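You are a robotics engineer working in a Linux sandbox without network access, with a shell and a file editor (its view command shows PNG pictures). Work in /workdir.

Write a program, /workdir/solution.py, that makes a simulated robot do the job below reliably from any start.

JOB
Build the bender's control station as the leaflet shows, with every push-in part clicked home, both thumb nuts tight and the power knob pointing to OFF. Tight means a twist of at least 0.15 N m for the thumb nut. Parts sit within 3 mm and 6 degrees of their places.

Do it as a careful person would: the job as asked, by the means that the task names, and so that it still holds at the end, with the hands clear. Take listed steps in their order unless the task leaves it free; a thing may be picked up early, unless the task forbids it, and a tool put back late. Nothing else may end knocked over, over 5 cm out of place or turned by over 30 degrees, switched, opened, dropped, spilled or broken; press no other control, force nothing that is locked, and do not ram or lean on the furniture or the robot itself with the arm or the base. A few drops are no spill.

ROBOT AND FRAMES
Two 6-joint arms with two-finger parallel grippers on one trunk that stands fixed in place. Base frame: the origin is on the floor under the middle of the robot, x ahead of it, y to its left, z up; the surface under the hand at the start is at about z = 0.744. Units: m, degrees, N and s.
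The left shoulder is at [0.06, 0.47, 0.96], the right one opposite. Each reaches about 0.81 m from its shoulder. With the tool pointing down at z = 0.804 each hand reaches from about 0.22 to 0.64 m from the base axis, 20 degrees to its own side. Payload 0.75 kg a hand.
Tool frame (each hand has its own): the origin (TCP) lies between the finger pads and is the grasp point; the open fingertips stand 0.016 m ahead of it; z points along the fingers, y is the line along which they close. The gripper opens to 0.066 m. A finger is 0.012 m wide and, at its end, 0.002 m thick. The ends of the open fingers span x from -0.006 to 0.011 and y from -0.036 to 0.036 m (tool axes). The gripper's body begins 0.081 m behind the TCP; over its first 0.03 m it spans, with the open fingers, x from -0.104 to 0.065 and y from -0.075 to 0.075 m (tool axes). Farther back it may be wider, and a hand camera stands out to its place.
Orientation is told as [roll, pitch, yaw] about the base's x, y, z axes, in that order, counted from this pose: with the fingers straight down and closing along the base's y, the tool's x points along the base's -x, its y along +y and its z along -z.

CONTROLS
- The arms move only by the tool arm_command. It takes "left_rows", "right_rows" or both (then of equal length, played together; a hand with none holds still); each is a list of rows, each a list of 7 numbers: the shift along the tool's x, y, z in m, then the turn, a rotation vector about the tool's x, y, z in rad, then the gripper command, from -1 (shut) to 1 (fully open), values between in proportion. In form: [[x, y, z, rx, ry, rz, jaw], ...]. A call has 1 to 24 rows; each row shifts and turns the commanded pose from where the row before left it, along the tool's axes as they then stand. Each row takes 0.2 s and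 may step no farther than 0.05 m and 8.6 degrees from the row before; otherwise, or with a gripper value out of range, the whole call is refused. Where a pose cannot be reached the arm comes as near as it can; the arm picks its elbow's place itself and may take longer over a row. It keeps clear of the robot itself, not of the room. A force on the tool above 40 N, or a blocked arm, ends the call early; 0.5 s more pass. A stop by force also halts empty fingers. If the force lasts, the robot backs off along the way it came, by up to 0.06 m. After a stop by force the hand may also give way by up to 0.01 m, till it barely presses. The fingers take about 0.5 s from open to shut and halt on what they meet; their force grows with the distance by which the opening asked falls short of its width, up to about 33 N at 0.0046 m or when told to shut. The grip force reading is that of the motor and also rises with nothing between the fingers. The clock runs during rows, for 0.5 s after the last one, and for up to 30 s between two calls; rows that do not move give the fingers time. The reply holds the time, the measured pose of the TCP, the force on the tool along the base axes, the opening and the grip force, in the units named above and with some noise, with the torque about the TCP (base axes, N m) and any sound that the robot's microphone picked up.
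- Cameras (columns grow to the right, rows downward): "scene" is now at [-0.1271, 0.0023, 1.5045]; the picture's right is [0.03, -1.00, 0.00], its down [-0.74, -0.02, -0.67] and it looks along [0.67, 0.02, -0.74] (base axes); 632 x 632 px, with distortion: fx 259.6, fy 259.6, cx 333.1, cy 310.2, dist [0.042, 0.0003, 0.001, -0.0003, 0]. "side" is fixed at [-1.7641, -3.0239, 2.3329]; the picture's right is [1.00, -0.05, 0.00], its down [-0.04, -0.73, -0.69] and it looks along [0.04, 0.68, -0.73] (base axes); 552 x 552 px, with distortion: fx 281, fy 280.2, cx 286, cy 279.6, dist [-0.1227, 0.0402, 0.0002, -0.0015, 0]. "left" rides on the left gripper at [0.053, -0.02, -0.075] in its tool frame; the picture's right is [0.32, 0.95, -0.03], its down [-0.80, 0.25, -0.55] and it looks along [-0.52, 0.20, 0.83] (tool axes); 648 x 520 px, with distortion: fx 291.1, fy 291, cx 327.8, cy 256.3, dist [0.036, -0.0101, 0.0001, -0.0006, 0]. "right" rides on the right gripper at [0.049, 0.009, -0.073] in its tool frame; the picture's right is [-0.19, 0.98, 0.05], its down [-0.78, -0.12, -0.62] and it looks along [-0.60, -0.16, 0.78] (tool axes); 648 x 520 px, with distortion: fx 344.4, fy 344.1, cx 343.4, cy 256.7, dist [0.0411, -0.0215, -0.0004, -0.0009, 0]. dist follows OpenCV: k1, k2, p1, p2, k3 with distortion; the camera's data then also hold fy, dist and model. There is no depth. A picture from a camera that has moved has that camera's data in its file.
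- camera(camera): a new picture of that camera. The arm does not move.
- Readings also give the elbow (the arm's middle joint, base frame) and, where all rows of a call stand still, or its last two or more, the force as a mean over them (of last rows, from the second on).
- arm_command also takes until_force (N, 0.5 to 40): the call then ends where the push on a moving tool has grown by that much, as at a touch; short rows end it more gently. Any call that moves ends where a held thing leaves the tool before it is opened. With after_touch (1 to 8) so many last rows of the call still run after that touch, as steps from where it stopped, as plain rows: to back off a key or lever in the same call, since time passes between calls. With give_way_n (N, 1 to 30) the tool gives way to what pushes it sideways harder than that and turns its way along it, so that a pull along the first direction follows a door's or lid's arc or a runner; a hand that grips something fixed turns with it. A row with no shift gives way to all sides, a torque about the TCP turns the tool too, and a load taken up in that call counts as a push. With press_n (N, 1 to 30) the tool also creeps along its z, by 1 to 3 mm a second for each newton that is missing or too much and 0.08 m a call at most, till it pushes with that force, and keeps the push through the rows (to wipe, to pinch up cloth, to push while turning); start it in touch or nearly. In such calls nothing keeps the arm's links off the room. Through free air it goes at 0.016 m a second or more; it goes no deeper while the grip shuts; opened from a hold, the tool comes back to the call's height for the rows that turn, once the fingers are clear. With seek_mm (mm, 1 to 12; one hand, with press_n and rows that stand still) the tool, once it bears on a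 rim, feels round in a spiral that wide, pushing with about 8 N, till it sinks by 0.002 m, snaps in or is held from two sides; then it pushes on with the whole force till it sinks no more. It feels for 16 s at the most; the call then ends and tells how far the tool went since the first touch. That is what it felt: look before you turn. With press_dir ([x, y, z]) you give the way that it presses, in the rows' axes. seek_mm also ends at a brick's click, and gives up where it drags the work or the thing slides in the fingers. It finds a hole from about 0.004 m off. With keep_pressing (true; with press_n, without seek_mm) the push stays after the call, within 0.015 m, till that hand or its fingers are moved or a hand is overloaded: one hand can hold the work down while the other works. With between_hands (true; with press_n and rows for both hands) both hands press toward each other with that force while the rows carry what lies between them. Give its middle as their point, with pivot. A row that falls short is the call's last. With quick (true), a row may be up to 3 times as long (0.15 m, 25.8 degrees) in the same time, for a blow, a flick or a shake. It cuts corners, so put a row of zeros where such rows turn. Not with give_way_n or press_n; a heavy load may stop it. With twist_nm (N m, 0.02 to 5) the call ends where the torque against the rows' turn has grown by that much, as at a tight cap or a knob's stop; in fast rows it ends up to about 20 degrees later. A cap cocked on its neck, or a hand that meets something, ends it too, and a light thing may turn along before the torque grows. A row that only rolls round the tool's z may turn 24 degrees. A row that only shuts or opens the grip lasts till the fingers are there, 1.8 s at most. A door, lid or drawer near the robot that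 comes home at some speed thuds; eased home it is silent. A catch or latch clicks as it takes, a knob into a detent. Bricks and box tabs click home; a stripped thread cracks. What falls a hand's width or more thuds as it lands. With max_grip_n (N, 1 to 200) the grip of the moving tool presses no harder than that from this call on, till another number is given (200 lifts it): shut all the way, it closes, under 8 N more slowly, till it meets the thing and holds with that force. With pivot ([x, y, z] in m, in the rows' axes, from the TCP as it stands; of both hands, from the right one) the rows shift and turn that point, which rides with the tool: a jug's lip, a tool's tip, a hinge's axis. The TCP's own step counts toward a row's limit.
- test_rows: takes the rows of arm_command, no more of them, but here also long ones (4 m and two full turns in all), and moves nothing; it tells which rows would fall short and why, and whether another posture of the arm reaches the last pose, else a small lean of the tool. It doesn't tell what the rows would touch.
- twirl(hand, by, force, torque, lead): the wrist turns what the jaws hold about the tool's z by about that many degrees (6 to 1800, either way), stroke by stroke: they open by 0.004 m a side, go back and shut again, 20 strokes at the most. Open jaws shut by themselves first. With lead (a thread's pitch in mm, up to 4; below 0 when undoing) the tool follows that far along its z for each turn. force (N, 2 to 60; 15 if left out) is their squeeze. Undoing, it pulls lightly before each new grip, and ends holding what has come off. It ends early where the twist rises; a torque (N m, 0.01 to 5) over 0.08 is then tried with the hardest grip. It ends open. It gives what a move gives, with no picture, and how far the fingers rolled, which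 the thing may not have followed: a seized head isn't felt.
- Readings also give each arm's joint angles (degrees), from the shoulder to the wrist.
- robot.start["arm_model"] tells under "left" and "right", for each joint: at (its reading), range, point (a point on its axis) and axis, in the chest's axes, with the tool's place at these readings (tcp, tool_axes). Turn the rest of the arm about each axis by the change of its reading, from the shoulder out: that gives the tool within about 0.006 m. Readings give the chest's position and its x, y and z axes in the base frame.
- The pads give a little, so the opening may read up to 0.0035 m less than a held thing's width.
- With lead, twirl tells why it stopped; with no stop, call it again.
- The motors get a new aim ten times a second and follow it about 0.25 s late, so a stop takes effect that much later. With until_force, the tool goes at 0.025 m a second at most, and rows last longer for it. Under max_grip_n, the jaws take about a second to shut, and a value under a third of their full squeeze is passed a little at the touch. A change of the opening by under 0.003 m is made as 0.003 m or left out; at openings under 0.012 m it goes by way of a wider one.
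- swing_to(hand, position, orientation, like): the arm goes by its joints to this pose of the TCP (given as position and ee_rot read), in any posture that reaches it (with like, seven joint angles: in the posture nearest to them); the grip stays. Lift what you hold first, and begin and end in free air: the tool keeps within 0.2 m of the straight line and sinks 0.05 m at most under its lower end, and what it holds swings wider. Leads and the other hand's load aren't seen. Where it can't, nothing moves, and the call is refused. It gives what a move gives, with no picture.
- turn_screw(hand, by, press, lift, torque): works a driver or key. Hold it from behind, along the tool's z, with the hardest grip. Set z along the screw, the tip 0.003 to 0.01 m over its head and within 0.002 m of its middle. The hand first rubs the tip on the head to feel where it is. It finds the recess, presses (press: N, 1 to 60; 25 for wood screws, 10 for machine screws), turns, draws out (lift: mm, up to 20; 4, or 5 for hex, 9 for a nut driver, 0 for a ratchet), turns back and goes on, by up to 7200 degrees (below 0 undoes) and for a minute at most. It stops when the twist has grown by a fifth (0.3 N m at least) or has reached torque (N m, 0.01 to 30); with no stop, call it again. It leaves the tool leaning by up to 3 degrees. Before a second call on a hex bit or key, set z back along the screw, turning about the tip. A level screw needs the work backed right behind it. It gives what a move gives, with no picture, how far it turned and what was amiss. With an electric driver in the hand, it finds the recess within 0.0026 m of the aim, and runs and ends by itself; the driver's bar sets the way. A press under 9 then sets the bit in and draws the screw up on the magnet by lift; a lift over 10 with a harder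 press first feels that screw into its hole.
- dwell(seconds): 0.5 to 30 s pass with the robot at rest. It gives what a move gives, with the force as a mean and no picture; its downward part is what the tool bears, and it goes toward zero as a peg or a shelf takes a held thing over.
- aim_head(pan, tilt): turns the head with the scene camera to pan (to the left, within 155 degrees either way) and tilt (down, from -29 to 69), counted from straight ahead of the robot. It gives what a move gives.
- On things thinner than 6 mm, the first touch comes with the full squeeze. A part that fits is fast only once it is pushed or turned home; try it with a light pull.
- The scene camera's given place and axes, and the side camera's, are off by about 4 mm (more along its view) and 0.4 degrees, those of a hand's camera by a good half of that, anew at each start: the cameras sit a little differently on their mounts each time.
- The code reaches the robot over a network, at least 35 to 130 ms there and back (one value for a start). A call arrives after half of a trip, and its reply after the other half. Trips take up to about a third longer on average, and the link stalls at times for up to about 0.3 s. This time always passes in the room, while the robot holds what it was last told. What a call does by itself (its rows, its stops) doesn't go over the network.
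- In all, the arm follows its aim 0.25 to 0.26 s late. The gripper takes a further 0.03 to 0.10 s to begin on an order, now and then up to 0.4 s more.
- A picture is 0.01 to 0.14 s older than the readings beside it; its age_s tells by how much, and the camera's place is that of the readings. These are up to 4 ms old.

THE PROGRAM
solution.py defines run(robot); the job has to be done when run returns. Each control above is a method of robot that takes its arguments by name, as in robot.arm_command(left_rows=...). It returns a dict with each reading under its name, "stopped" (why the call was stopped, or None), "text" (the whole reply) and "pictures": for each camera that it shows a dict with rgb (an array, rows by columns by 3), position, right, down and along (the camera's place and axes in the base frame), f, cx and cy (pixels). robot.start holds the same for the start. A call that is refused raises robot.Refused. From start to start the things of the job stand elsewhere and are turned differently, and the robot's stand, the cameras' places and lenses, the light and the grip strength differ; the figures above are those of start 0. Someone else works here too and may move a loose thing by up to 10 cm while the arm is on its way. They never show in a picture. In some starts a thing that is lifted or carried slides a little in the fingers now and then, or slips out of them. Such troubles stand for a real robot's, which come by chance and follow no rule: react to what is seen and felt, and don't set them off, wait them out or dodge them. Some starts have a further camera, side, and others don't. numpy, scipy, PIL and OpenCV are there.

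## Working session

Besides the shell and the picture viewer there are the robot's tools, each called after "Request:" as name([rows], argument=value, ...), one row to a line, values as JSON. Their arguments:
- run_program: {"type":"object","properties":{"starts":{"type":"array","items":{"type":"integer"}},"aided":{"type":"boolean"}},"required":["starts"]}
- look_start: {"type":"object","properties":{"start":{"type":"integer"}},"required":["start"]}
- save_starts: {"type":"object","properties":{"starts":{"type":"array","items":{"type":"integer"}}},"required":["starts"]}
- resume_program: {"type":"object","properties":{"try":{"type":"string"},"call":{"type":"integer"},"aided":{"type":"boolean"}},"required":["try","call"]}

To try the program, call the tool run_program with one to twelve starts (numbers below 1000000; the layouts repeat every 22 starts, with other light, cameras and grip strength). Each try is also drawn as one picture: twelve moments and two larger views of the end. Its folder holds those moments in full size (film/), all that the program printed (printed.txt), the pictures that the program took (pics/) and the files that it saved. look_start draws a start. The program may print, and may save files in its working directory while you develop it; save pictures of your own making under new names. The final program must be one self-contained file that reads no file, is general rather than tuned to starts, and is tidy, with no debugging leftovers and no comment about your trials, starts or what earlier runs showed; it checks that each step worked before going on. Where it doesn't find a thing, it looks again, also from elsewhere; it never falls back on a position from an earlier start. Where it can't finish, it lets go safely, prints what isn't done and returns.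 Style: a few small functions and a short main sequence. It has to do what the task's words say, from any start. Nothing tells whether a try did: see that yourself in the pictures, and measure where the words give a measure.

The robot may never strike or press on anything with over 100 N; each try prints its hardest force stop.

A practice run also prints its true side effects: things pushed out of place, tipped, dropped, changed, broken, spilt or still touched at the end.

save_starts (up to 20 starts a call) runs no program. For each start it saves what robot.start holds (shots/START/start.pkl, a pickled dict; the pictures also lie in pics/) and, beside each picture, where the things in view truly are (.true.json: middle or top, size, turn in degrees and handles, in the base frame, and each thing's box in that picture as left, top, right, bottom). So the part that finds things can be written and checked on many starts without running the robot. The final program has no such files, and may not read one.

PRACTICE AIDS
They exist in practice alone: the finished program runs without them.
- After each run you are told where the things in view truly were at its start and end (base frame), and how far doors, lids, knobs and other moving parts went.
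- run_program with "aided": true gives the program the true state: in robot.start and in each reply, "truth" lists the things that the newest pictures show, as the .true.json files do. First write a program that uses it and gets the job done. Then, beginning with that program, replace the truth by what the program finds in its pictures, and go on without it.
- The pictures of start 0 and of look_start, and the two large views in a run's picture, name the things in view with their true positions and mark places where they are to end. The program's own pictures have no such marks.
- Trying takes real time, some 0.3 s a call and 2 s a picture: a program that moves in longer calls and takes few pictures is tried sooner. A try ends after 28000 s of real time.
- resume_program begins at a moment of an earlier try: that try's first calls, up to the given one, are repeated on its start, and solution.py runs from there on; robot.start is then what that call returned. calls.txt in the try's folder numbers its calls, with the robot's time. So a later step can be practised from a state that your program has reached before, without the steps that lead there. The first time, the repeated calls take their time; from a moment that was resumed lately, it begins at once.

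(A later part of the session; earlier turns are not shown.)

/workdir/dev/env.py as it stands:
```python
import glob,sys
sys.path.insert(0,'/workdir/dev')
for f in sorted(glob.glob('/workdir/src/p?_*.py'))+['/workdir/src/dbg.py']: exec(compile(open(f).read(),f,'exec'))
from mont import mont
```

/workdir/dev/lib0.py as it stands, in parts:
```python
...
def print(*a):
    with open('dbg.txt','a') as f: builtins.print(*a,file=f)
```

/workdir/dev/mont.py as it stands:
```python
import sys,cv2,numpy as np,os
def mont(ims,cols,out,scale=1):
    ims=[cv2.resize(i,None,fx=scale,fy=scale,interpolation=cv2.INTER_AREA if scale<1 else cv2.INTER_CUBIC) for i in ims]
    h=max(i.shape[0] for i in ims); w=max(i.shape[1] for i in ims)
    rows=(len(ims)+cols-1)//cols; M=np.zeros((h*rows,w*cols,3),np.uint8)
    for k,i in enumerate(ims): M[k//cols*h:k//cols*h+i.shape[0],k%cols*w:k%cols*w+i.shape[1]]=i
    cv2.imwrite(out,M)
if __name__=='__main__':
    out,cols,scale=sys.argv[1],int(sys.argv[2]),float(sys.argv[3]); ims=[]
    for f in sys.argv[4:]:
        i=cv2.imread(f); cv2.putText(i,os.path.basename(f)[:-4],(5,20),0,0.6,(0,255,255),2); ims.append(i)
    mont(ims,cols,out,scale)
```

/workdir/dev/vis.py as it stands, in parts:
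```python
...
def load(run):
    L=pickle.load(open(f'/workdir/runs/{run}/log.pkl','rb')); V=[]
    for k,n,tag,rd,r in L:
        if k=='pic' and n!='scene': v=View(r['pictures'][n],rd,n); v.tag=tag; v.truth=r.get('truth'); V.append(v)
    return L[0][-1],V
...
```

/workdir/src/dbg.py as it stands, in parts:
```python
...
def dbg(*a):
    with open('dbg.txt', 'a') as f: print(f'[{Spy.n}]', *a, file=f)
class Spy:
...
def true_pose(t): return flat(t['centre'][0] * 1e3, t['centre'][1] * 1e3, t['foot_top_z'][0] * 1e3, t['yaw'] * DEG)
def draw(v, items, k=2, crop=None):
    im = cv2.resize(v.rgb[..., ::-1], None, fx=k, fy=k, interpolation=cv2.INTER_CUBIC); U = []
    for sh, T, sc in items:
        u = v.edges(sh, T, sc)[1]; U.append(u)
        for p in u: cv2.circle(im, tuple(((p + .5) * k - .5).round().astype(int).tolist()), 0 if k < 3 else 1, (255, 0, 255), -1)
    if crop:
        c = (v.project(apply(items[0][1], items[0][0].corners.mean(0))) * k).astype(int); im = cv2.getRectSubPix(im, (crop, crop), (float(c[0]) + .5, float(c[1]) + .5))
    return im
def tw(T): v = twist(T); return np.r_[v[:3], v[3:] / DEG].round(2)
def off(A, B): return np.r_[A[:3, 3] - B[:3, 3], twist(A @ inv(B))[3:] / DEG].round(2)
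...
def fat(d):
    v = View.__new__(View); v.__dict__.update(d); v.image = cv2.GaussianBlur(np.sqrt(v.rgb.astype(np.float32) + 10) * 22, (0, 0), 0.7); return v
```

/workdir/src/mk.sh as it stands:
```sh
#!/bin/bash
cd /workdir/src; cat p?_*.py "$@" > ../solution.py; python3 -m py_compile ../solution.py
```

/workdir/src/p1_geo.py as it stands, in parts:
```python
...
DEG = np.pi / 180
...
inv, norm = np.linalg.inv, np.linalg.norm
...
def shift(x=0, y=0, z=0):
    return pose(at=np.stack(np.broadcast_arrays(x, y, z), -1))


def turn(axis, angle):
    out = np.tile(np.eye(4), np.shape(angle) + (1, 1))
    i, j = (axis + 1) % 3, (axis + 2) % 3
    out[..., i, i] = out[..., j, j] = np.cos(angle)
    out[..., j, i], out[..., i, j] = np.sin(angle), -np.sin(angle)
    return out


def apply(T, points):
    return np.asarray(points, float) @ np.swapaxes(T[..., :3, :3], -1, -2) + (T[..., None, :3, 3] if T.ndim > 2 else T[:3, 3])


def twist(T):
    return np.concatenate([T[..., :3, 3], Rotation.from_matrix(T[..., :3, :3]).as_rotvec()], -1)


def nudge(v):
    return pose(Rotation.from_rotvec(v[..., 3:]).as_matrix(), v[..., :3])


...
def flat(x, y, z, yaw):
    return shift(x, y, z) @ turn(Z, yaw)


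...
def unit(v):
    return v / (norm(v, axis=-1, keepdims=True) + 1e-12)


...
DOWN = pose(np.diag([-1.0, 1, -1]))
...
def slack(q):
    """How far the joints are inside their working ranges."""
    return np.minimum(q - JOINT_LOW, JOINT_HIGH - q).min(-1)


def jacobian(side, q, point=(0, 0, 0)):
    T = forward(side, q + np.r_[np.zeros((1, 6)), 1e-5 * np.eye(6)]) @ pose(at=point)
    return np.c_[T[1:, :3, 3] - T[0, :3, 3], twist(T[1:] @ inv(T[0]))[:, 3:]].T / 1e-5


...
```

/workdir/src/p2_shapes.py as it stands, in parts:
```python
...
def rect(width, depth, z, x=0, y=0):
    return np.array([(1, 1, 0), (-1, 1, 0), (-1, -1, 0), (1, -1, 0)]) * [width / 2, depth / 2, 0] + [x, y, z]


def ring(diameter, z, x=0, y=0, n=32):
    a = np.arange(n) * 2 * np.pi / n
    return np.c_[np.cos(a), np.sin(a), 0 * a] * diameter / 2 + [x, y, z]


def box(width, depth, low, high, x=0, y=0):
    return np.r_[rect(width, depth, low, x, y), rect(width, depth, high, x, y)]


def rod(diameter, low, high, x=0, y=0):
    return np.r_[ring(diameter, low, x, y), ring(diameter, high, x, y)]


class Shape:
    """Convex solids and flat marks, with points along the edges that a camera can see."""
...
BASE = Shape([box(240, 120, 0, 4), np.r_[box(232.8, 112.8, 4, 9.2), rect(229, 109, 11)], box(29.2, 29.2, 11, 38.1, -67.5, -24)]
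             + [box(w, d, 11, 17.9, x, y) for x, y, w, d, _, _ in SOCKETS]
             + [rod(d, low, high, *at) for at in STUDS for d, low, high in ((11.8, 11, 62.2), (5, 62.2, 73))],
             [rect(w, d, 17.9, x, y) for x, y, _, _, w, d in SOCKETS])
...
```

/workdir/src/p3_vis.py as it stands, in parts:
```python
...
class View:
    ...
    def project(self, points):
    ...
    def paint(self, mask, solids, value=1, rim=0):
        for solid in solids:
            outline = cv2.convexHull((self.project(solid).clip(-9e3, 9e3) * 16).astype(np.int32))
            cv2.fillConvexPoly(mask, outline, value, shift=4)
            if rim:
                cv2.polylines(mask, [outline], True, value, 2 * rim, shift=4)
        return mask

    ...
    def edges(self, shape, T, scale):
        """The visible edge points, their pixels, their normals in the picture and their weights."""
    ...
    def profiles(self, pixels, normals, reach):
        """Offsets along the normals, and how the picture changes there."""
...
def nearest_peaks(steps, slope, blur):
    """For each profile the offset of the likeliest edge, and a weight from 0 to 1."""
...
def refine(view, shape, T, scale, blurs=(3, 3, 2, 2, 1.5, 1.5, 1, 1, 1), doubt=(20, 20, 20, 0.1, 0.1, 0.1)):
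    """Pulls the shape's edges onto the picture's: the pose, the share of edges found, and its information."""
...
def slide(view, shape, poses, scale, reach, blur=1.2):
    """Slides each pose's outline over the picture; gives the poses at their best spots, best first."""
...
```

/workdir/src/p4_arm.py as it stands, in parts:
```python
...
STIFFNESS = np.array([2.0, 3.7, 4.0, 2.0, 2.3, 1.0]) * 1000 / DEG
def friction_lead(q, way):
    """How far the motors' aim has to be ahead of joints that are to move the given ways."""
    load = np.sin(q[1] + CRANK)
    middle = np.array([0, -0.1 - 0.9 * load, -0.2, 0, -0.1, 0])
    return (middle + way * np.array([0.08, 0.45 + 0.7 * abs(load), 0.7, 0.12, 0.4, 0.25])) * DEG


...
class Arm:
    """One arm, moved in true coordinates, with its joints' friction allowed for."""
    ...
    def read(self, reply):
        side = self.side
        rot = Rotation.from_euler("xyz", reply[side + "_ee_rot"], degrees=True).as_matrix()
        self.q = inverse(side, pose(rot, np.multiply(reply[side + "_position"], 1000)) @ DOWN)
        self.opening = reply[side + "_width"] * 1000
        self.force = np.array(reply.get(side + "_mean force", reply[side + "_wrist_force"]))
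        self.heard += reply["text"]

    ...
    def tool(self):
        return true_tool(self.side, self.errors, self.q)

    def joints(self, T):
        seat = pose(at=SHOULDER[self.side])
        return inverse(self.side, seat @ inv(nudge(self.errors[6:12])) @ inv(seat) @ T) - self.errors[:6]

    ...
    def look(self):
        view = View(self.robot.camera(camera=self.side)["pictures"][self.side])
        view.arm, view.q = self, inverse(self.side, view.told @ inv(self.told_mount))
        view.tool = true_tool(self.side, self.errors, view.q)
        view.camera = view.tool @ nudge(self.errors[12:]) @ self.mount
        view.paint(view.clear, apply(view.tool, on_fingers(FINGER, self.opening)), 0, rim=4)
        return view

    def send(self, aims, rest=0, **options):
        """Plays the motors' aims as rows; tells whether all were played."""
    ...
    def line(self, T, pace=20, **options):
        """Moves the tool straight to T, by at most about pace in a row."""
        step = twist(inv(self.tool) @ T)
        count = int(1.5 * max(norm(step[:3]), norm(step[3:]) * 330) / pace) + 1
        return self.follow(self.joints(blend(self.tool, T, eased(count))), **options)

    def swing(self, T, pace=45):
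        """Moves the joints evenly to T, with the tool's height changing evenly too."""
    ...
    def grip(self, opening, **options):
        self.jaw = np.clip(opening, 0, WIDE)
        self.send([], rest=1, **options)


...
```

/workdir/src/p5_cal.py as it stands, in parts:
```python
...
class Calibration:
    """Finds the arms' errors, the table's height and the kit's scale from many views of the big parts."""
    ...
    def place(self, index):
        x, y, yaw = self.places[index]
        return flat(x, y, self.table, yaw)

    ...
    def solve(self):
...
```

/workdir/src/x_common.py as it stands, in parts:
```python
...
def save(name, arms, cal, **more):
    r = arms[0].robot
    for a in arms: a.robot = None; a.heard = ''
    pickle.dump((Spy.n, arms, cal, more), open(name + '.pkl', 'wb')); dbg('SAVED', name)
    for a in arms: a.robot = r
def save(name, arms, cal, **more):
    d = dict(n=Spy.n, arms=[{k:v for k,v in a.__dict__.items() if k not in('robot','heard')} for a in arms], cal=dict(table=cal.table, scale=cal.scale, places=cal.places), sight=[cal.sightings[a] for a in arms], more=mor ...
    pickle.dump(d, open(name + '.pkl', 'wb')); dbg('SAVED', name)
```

View /workdir/v/a.png

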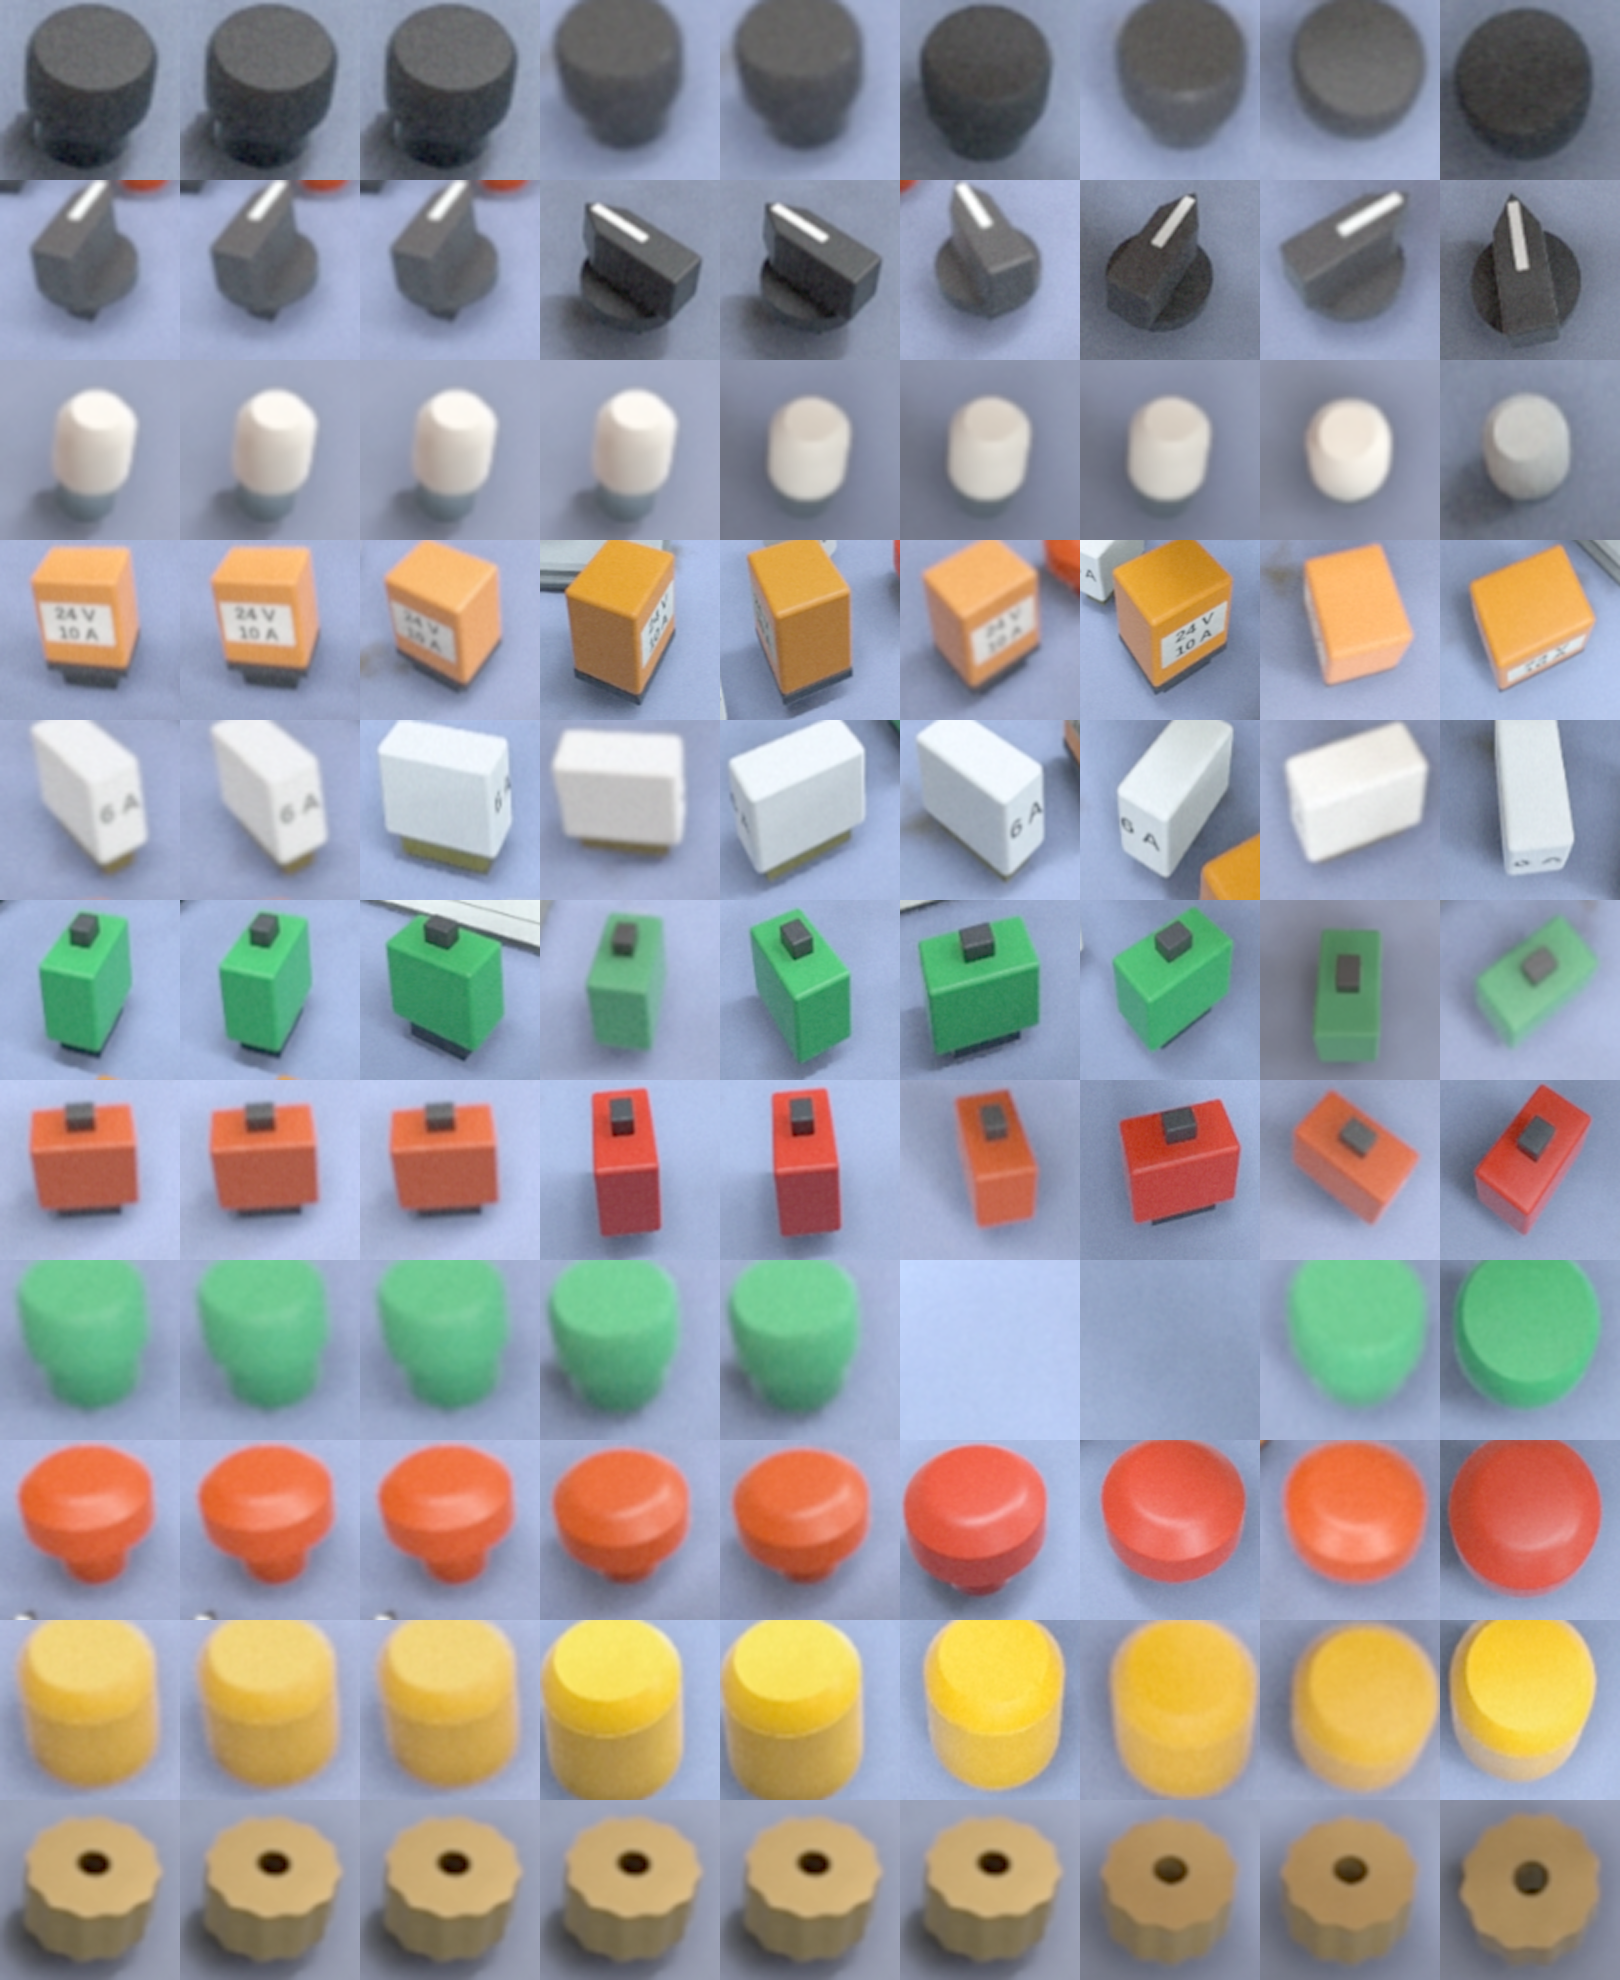

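```bash
cd /workdir; cat > dev/pba.py <<'E'
exec(open('/workdir/dev/env.py').read())
def prism(P,z0,z1): P=np.array(P,float); return np.r_[np.c_[P,np.full(len(P),z0)],np.c_[P,np.full(len(P),z1)]]
M={
'relay':(dict(pw=18,pd=18,z0=7,z1=11,w=27,d=22,h=43),lambda g:([box(g.pw,g.pd,0,g.z0),box(g.w,g.d,g.z0,g.z1),box(g.w,g.d,g.z1,g.h)],[])),
'fuse':(dict(pw=8,pd=23,z0=7,w=13,d=28,h=32),lambda g:([box(g.pw,g.pd,0,g.z0),box(g.w,g.d,g.z0,g.h)],[])),
'contact':(dict(pw=12,pd=18,z0=7,w=16,d=28,h=32,a=6,b=8,t=38),lambda g:([box(g.pw,g.pd,0,g.z0),box(g.w,g.d,g.z0,g.h),box(g.a,g.b,g.h,g.t)],[])),
'k button|n button':(dict(s=16,z0=10,d=23,h=22.5),lambda g:([rod(g.s,0,g.z0),rod(g.d,g.z0,g.h)],[])),
'stop':(dict(s=16,z0=19,d=35,z1=27,t=26,h=32),lambda g:([rod(g.s,0,g.z0),np.r_[rod(g.d,g.z0,g.z1),ring(g.t,g.h)]],[])),
'lens':(dict(d=26,z1=18,t=20,h=24),lambda g:([np.r_[rod(g.d,0,g.z1),ring(g.t,g.h)]],[ring(g.t,g.h)])),
'bulb':(dict(s=9.7,z0=6,d=12.4,z1=18,t=8,h=21),lambda g:([rod(g.s,0,g.z0),np.r_[rod(g.d,g.z0,g.z1),ring(g.t,g.h)]],[])),
'knob':(dict(pw=8,pd=14,z0=10,z1=14,d=28,w=11,b=-15,m=8,f=20,h=30,sw=2.4,sl=15,sy=10),lambda g:([box(g.pw,g.pd,0,g.z0),rod(g.d,g.z0,g.z1),prism([(g.w/2,g.b),(-g.w/2,g.b),(-g.w/2,g.m),(0,g.f),(g.w/2,g.m)],g.z1,g.h)],[rect(g.sw,g.sl,g.h,0,g.sy)])),
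'nut':(dict(s=13,z0=5,d=23,h=16,i=5.5),lambda g:([rod(g.s,0,g.z0),rod(g.d,g.z0,g.h)],[ring(g.i,g.h,n=16)])),
}
obs=[]
for d in sorted(glob.glob('/workdir/runs/011_start[08]')):
    D,table,scale,scene,tr=pickle.load(open(d+'/D.pkl','rb'))
    for t,v in D: P=true_pose(t); P[2,3]=table; obs.append((t['name'],fat(v),P,1 if 'nut' in t['name'] else scale))
ims=[]; dou=(2,2,.4,1e-3,1e-3,.05)
for name,(p,fn) in M.items():
    mk=lambda p:Shape(*fn(type('g',(),p)),step=1.5); O=[]; sh=mk(p)
    for n,v,P,sc in obs:
        if any(k in n for k in name.split('|')):
            T,s,H=refine(v,sh,P,sc,doubt=dou)
            if s>.25: O.append([v,T,sc,P])
    keys=list(p); p0=dict(p)
    for sig in (3,3,2,2,2,1.5,1.5,1,1,1):
        sh=mk(p); dP=[]
        for k in keys:
            s2=mk({**p,k:p[k]+.01}); from scipy.spatial import cKDTree
            j=cKDTree(np.c_[s2.points,s2.n1+s2.n2]).query(np.c_[sh.points,sh.n1+sh.n2])[1]; dP.append(((s2.points[j]-sh.points)/.01).clip(-1,1))
        A=np.eye(len(keys))*2; B=np.zeros(len(keys)); st=[]; sco=[]; hold=np.diag(np.power(dou,-2.))
        for v,T,sc,P in O:
            pts,u,n,l=v.edges(sh,T,sc); idx=cKDTree(sh.points*sc).query(pts)[1]; steps,sl=v.profiles(u,n,int(2.5*sig+1)); e,f=nearest_peaks(steps,norm(sl,axis=2),sig); w=f*l*4; sco.append(f@l/l.sum())
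            J=(((v.project(apply(T@nudge(np.eye(6)*1e-4),pts))-u)*n).sum(2)/1e-4).T
            G=np.stack([((v.project(apply(T,pts+d[idx]*.01*sc))-u)*n).sum(1)/.01 for d in dP],1)
            Hi=inv((J.T*w)@J+hold); C=(J.T*w)@G; b=(J.T*w)@e+hold@twist(inv(T)@P); A+=(G.T*w)@G-C.T@Hi@C; B+=(G.T*w)@e-C.T@Hi@b; st.append((Hi,C,b))
        x=np.linalg.solve(A,B)
        for o,(Hi,C,b) in zip(O,st): o[1]=o[1]@nudge(Hi@(b-C@x))
        for k,y in zip(keys,x): p[k]=round(float(p[k]+y),2)
    print(name,len(O),np.percentile(sco,[0,50,100]).round(2),p)
    O.sort(key=lambda o:unit(o[0].camera[:3,3]-o[1][:3,3])[2])
    ims+=[draw(o[0],[(mk(p),o[1],o[2])],4,320)[::-1,::-1] for o in O[:2]]
mont(ims,6,'/workdir/v/a.png')
E
OMP_NUM_THREADS=1 python3 dev/pba.py
```

```text
relay 11 [0.59 0.73 0.88] {'pw': 17.67, 'pd': 17.28, 'z0': 7.2, 'z1': 7.21, 'w': 26.58, 'd': 21.7, 'h': 41.05}
fuse 19 [0.41 0.74 0.89] {'pw': 5.01, 'pd': 18.4, 'z0': 11.18, 'w': 12.65, 'd': 27.28, 'h': 32.96}
contact 18 [0.56 0.76 0.92] {'pw': 12.13, 'pd': 18.14, 'z0': 6.75, 'w': 15.67, 'd': 27.64, 'h': 29.62, 'a': 5.71, 'b': 7.6, 't': 35.88}
k button|n button 10 [0.52 0.59 0.65] {'s': 15.58, 'z0': 7.65, 'd': 22.27, 'h': 21.11}
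stop 6 [0.85 0.87 0.9 ] {'s': 15.82, 'z0': 16.27, 'd': 34.53, 'z1': 25.35, 't': 26.54, 'h': 29.22}
lens 5 [0.64 0.72 0.78] {'d': 26.13, 'z1': 17.91, 't': 20.48, 'h': 23.34}
bulb 4 [0.8  0.88 0.96] {'s': 7.01, 'z0': 9.79, 'd': 12.4, 'z1': 18.75, 't': 9.5, 'h': 21.18}
knob 6 [0.58 0.66 0.75] {'pw': 7.99, 'pd': 13.79, 'z0': 9.39, 'z1': 13.99, 'd': 27.99, 'w': 11.77, 'b': -16.02, 'm': 8.74, 'f': 18.58, 'h': 28.06, 'sw': 3.08, 'sl': 13.85, 'sy': 9.9}
nut 3 [0.7  0.75 0.83] {'s': 13.0, 'z0': 4.28, 'd': 23.49, 'h': 14.82, 'i': 5.95}
```

View /workdir/v/a.png

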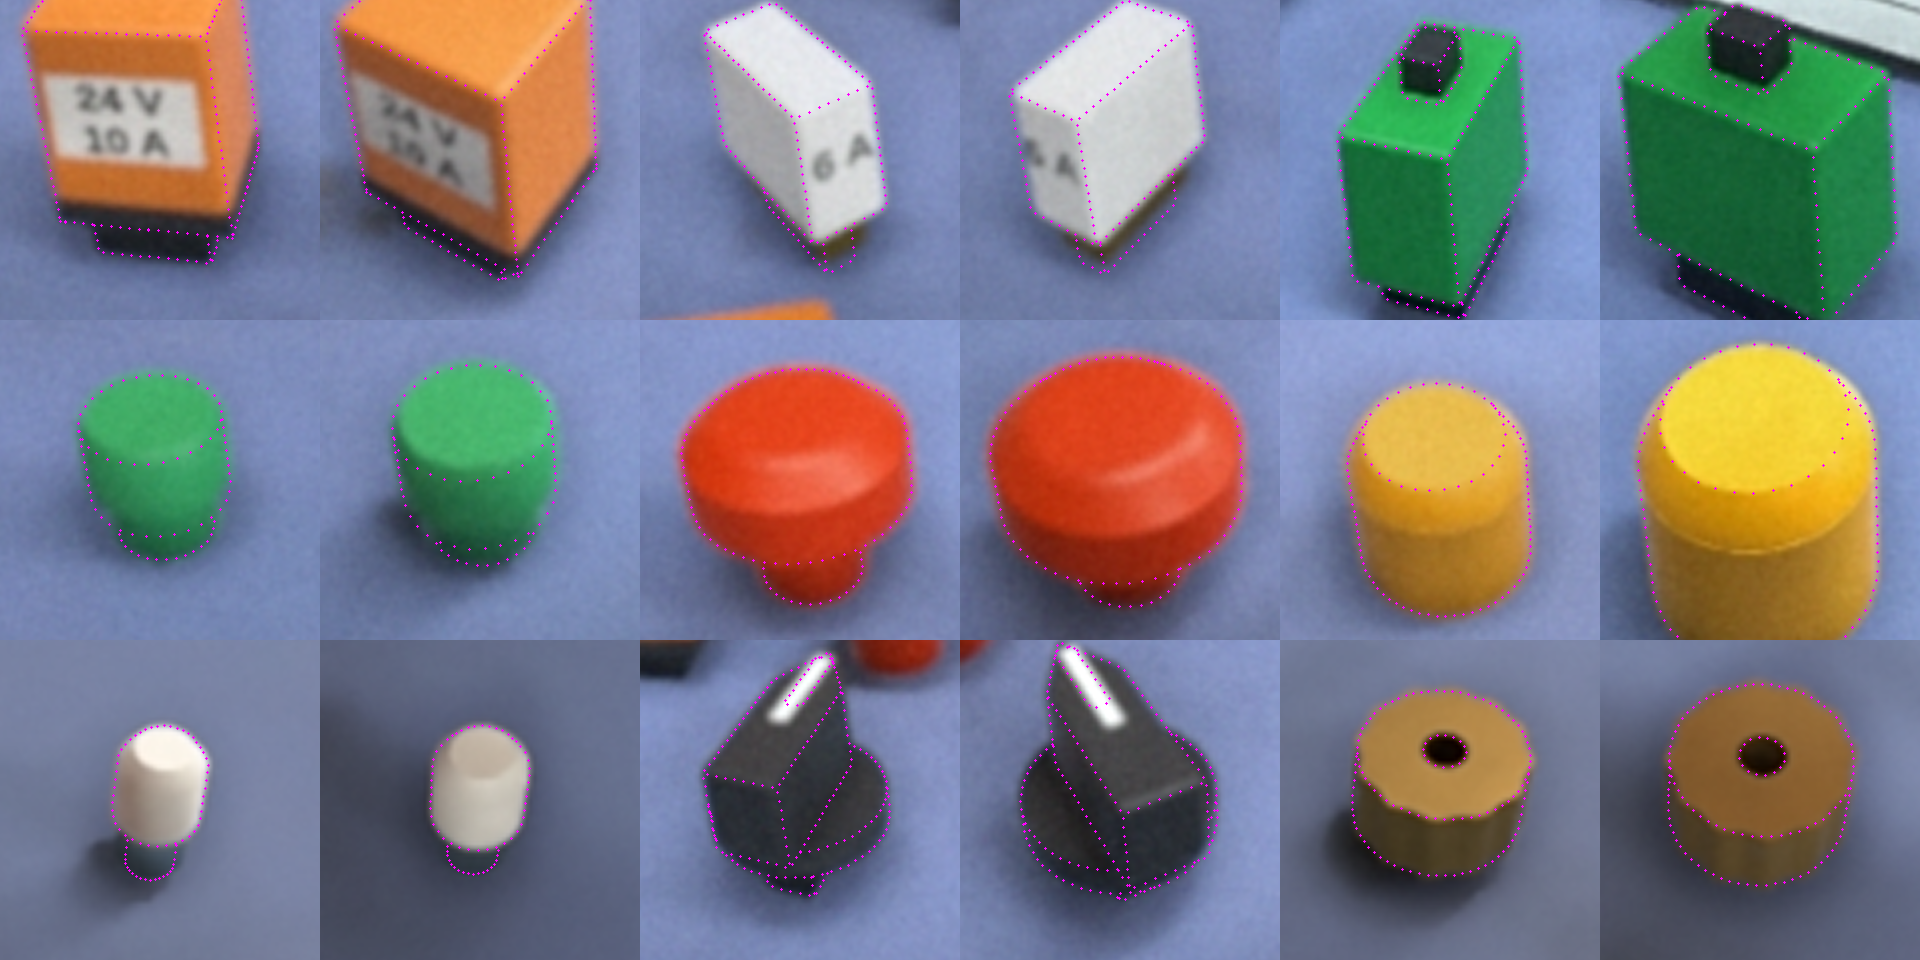

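```bash
cd /workdir/src; cat >> p2_shapes.py <<'E'

RELAY = Shape([box(18, 18, 0, 7), box(26.7, 21.7, 7, 11.5), box(26.7, 21.7, 11.5, 42.8)], step=1.5)
FUSE = Shape([box(8, 23, 0, 7), box(12.7, 27.6, 7, 31.8)], step=1.5)
BLOCK = Shape([box(12, 18, 0, 7), box(15.7, 27.7, 7, 31.8), box(5.8, 7.7, 31.8, 37.9)], step=1.5)
CAP = Shape([rod(20, 0, 10.5), rod(23, 10.5, 22.5)], step=1.5)
STOP = Shape([rod(20, 0, 19), np.r_[rod(34.8, 19, 28), ring(26.5, 32)]], step=1.5)
LENS = Shape([np.r_[rod(26, 0, 18.5), ring(20.4, 24)]], [ring(20.4, 24)], step=1.5)
BULB = Shape([rod(9.7, 0, 6), np.r_[rod(12.4, 6, 18), ring(8.5, 21)]], step=1.5)
POINTER = np.array([(x, y, z) for x, y in ((5.8, -16), (-5.8, -16), (-5.8, 8.5), (0, 19), (5.8, 8.5)) for z in (14, 30)])
KNOB = Shape([box(8, 14, 0, 10), rod(28, 10, 14), POINTER], [rect(3, 15, 30, 0, 10)], step=1.5)
NUT = Shape([rod(13, 0, 5), rod(23.4, 5, 16)], [ring(6, 16, n=16)], step=1.5)
E
cat >> x_common.py <<'E'
def restore(robot, path):
    d = pickle.load(open('/workdir/runs/' + path + '.pkl', 'rb')); arms = []
    for s in d['arms']:
        a = Arm.__new__(Arm); a.__dict__.update(s); a.robot = robot; a.heard = ''; arms.append(a)
    cal = Calibration(arms); cal.__dict__.update(d['cal']); cal.sightings = dict(zip(arms, d['sight'])); Spy.n = d['n']
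    return arms, cal, d['more']
def hold(z, yaw, lean, deep=10): return flat(0,0,z,yaw*DEG) @ turn(Y,-lean*DEG) @ DOWN @ shift(-4,0,-deep)
def best_grasp(a, P, S, z, yaws, syms):
    c = [(abs(l)-min(min(slack(a.joints(P@hold(z,y,l))), slack(a.joints(S@turn(Z,s*DEG)@hold(z,y,l))))/DEG,20)*1.5, y, l, s) for y in yaws for s in syms for l in range(-30,50,5)
         if min(slack(a.joints(P@hold(z,y,l))), slack(a.joints(S@turn(Z,s*DEG)@hold(z,y,l))))>2*DEG]
    _, y, l, s = min(c); dbg('grasp', y, l, s); return hold(z,y,l), turn(Z,s*DEG)
def snap(name, v, items): cv2.imwrite('d%03d_%s.png' % (Spy.n, name), draw(v, items))
def pick(a, cal, sh, P, G, width, sc=None):
    sc = sc or cal.scale
    a.jaw = min(66, width+24); a.swing(shift(z=90)@P@G); a.line(shift(z=40)@P@G, 10); v = a.look()
    P2, s, H = refine(v, sh, slide(v, sh, [P], sc, 12)[0], sc, doubt=(3,3,1.5,.005,.005,.1)); dbg('part', s, off(P2,P)); snap('part', v, [(sh,P2,sc)]); P = P2
    for h in (20, 8, 0): a.line(shift(z=h)@P@G, 4); dbg(' at', h, off(a.tool, P@G))
    a.grip(0); held = inv(a.tool)@P; dbg('gripped', a.opening, off(a.tool,P@G))
    a.line(shift(z=90)@P@G, 15); v = a.look(); P2, s, H = refine(v, sh, v.tool@held, sc, blurs=(5,4,3,3,2,2,1.5,1,1)); dbg('held', s, a.opening, tw(inv(v.tool@held)@P2)); snap('held', v, [(sh,P2,sc)])
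    return inv(v.tool)@P2
E
cat > x4.py <<'E'
def run(robot):
    robot = Spy(robot); arms, cal, _ = restore(robot, '011_start0/cal'); a = arms[1]; sc = cal.scale
    B = cal.place(0); P = flat(343,-209,cal.table,-94*DEG); S0 = shift(67.5*sc,-26*sc,11*sc)
    G, sym = best_grasp(a, P, B@S0, 19, (0,180), (0,180)); S0 = S0@sym
    held = pick(a, cal, BLOCK, P, G, 28)
    a.swing(shift(z=85)@B@S0@inv(held)); a.line(shift(z=35)@B@S0@inv(held), 10)
    v = a.look(); P2, s, H = refine(v, BLOCK, v.tool@held, sc); dbg('held', s, tw(inv(v.tool@held)@P2)); held = inv(v.tool)@P2
    v.paint(v.clear, [apply(P2, s*sc) for s in BLOCK.solids], 0, 3)
    B2, s, H = refine(v, BASE, B, sc, doubt=(2,2,2,.005,.005,.02)); dbg('base', s, off(B2@S0,B@S0)); snap('base', v, [(BASE,B2,sc)]); S = B2@S0
    for h in (22, 15, 10): a.line(shift(z=h)@S@inv(held), 3); dbg(' at', h, tw(inv(S)@a.tool@held))
    save('over', arms, cal, S=S, held=held, B=B2)
    a.send([], rest=2, press_n=22, seek_mm=4, press_dir=list(map(float,-a.tool[2,:3]))); dbg('seek', tw(inv(S)@a.tool@held), a.force, a.opening)
    v = a.look(); P2, s, H = refine(v, BLOCK, v.tool@held, sc, blurs=(5,4,3,3,2,2,1.5,1,1)); dbg('held', s, tw(inv(v.tool@held)@P2), tw(inv(S)@P2)); snap('in', v, [(BLOCK,P2,sc)])
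    a.aim = a.q + friction_lead(a.q, 0); a.grip(42); a.line(shift(z=90)@a.tool, 15); a.look()
    Pn = B@shift(100*sc,32*sc,0); Sn = shift(-70,0,0)@Pn
    G, _ = best_grasp(a, Pn, Sn, 45, range(0,360,10), (0,))
    a.jaw=40; a.swing(shift(z=70)@Pn@G)
    for h in (30, 10, 0): a.line(shift(z=h)@Pn@G, 6)
    a.grip(0); dbg('stud', a.opening, a.force)
    for k in range(1,8): a.line(shift(-10*k,0,0)@Pn@G, 5, touching=True); dbg(off(a.tool,Pn@G), a.force, a.opening)
    a.grip(40); a.line(shift(z=100)@a.tool); a.look(); robot.camera(camera='scene')
E
./mk.sh dbg.py x_common.py x4.py; grep -n SAVED ../runs/011_start0/dbg.txt; sed -n 35,39p ../runs/011_start0/calls.txt | cut -c1-150
```

```text
22:[36] SAVED cal
35 78.4 s camera
36 82.8 s arm_command
37 82.9 s camera
38 85.3 s arm_command
39 85.4 s camera
```

Request:
resume_program(try="011_start0", call=36, aided=true)

```text
start 0: the program ran to its end; ended at 162 s after 38 calls; force stops 0; side effects: none; picture: runs/012_start0/film.png
truly, at the start (base frame, m): control station base middle [0.535, 0.02, 0.782], turned -100.0 degrees; control station cover middle [0.572, 0.31, 0.781], turned -77.0 degrees; plug-in relay middle [0.423, -0.074, 0.766], turned 150.0 degrees; plug-in relay middle [0.51, -0.259, 0.766], turned 177.0 degrees; fuse carrier middle [0.555, -0.175, 0.761], turned -172.0 degrees; fuse carrier middle [0.51, -0.219, 0.761], turned -66.0 degrees; fuse carrier middle [0.557, -0.279, 0.761], turned -58.0 degrees; green contact block middle [0.575, -0.219, 0.764], turned 93.0 degrees; green contact block middle [0.626, -0.146, 0.764], turned -6.0 degrees; red contact block middle [0.343, -0.209, 0.764], turned -94.0 degrees; green button cap middle [0.388, -0.387, 0.756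], turned -99.0 degrees; black button cap middle [0.373, 0.239, 0.756], turned -118.0 degrees; stop button cap middle [0.515, -0.318, 0.761], turned -78.0 degrees; power knob middle [0.352, 0.365, 0.76], turned -80.0 degrees; pilot bulb middle [0.292, 0.3, 0.755], turned -44.0 degrees; lamp lens middle [0.583, -0.344, 0.757], turned -76.0 degrees
truly, at the end (base frame, m): control station base middle [0.498, 0.014, 0.782], turned -116.0 degrees; control station cover middle [0.572, 0.31, 0.781], turned -77.0 degrees; plug-in relay middle [0.383, -0.058, 0.766], turned 154.0 degrees; plug-in relay middle [0.51, -0.259, 0.766], turned 177.0 degrees; fuse carrier middle [0.555, -0.175, 0.761], turned -172.0 degrees; fuse carrier middle [0.51, -0.219, 0.761], turned -66.0 degrees; fuse carrier middle [0.557, -0.279, 0.761], turned -58.0 degrees; green contact block middle [0.575, -0.219, 0.764], turned 93.0 degrees; red contact block middle [0.443, -0.036, 0.776], turned -115.0 degrees; green button cap middle [0.388, -0.387, 0.756], turned -99.0 degrees; black button cap middle [0.373, 0.239, 0.756], turned -118.0 degrees; stop button cap middle [0.515, -0.318, 0.761], turned -78.0 degrees; power knob middle [0.352, 0.365, 0.76], turned -80.0 degrees; pilot bulb middle [0.292, 0.3, 0.755], turned -44.0 degrees; lamp lens middle [0.583, -0.344, 0.757], turned -76.0 degrees; thumb nut middle [0.322, 0.139, 0.752], turned -79.0 degrees
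```

```bash
cd /workdir; d=$(ls -d runs/* | tail -1); echo $d; cat $d/dbg.txt; python3 dev/mont.py v/a.png 2 0.7 $d/d*.png
```

```text
runs/012_start0
[36] grasp 0 -15 0
[39] part 0.7779988075508615 [ 3.03  1.41 -1.21  0.05 -1.11  0.21]
[40]  at 20 [ 3.82  2.74 23.57  0.48 -0.21  0.03]
[41]  at 8 [-1.72 -1.81  5.37 -0.25  0.14  0.12]
[42]  at 0 [ 1.8   2.16  3.    0.18 -0.32  0.13]
[43] gripped 27.599999999999998 [ 2.39  2.56  3.1   0.26 -0.43  0.3 ]
[45] held 0.613885145843361 27.599999999999998 [ 0.56  1.26 -0.04  0.34 -1.19  0.42]
[48] held 0.8108059376890265 [-0.1   1.22  0.14 -0.58  0.12 -0.1 ]
[48] base 0.7489841495844423 [ 0.    0.03  0.23 -0.3  -0.03 -0.15]
[49]  at 22 [ 1.51  0.31 21.55 -0.12 -0.02 -0.1 ]
[50]  at 15 [-3.15  4.45 18.11  0.81  0.7   0.07]
[51]  at 10 [ 2.11 -2.54  7.02 -0.37 -0.48 -0.31]
[51] SAVED over
[52]    >> the right tool went since the first touch: [0.0006, -0.003, -0.0081]
[52]    >> stopped in row 2 (right hand): it sank and bears again, or is held from two sides; the commanded pose is now the measured one
[52] seek [ 3.6  -1.53 -1.17 -0.67  1.5   0.23] [0.05 0.11 9.75] 27.599999999999998
[53] held 0.6882291054458191 [ 1.26 -0.81 -3.02 -0.67 -0.62 -0.52] [ 4.81 -2.42 -4.06 -1.3   0.92 -0.29]
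[56] grasp 300 -20 0
[63] stud 11.799999999999999 [1.59 0.7  3.34]
[64] [-5.91 -3.95 -2.73 -0.11 -0.14 -0.52] [ 9.6  6.1 -3.1] 11.799999999999999
[65] [-16.05  -5.09  -2.93  -0.19  -0.06  -0.71] [ 9.4  4.9 -3.4] 11.799999999999999
[66] [-24.39  -5.94  -2.73  -0.24  -0.07  -0.7 ] [ 8.9  3.9 -2.6] 11.799999999999999
[67] [-34.76  -6.17  -3.23  -0.18  -0.14  -0.65] [ 8.4  4.4 -3.1] 11.799999999999999
[68] [-43.73  -5.5   -2.91  -0.29  -0.27  -0.59] [ 6.9  3.4 -3.6] 11.6
[69] [-54.91  -5.05  -3.02  -0.25  -0.25  -0.65] [ 7.9  4.  -3.4] 11.6
[70] [-65.06  -5.03  -3.13  -0.16  -0.02  -0.88] [ 8.2  4.  -3.1] 11.6
```

View /workdir/v/a.png

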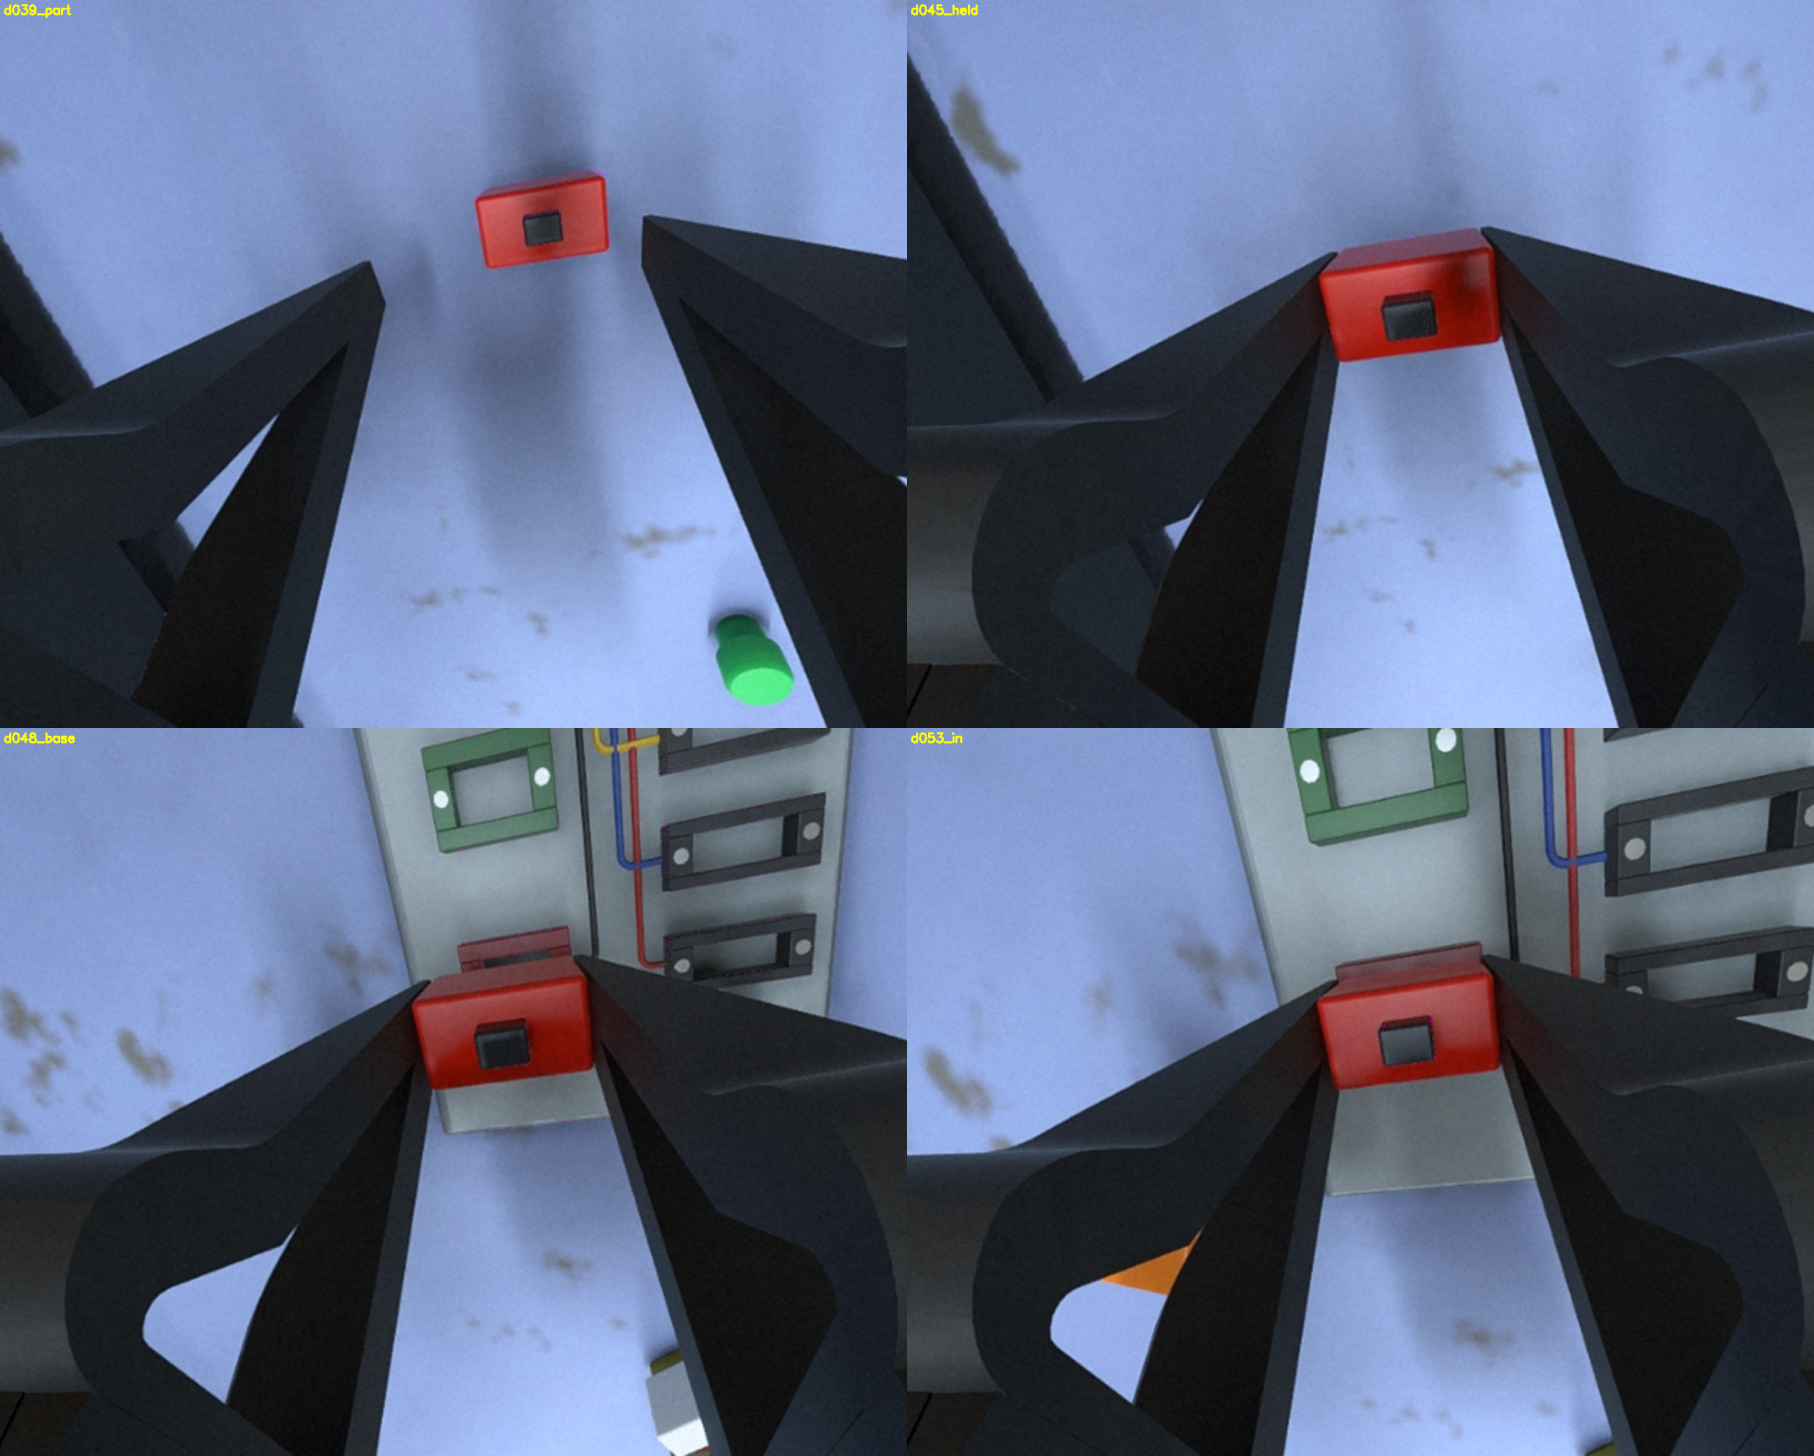

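```bash
cd /workdir/src; cat >> x_common.py <<'E'
def push(a, f, point=(0,0,0), rest=3, n=3, q=None):
    q = a.q if q is None else q
    J = jacobian(a.side, q + a.errors[:6], point)
    aim = q + friction_lead(q, np.array([0,1,0,0,0,0])) + J[:3].T @ np.array(f, float) / STIFFNESS
    return a.send(np.linspace(a.aim, aim, n+1)[1:], rest=rest)
def tell(robot, name):
    robot.camera(camera='scene'); dbg('TRUE', [(t['name'], t['centre'], t['yaw'], t['tilt'], t['foot_top_z']) for t in robot.truth if any(n in t['name'] for n in name.split('|'))])
E
cat > x5.py <<'E'
def run(robot):
    robot = Spy(robot); arms, cal, m = restore(robot, '012_start0/over'); a = arms[1]; sc = cal.scale; S=m['S']; held=m['held']
    st = lambda t: dbg(t, robot.last['time'], tw(inv(S)@a.tool@held), a.force, a.opening)
    a.send([], rest=2, press_n=22, seek_mm=4, press_dir=list(map(float,-a.tool[2,:3]))); st('seek'); dbg(robot.last['text'], list(robot.last))
    q = a.q
    for f in (5,10,15,20,25,30,35): push(a,(0,0,-f),held[:3,3],q=q); st(f)
    push(a,(0,0,0),held[:3,3],q=q); st(0); a.look(); dbg([t for t in robot.truth if 'red c' in t['name'] or 'n base' in t['name']])
    for f in (5,10,15,20,25): push(a,(0,0,f),held[:3,3],q=q); st(-f)
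    a.look(); dbg([t for t in robot.truth if 'red c' in t['name'] or 'n base' in t['name']])
E
./mk.sh dbg.py x_common.py x5.py; tail -3 ../runs/012_start0/calls.txt
```

```text
72 161.7 s arm_command
73 161.7 s camera
74 161.8 s camera
```

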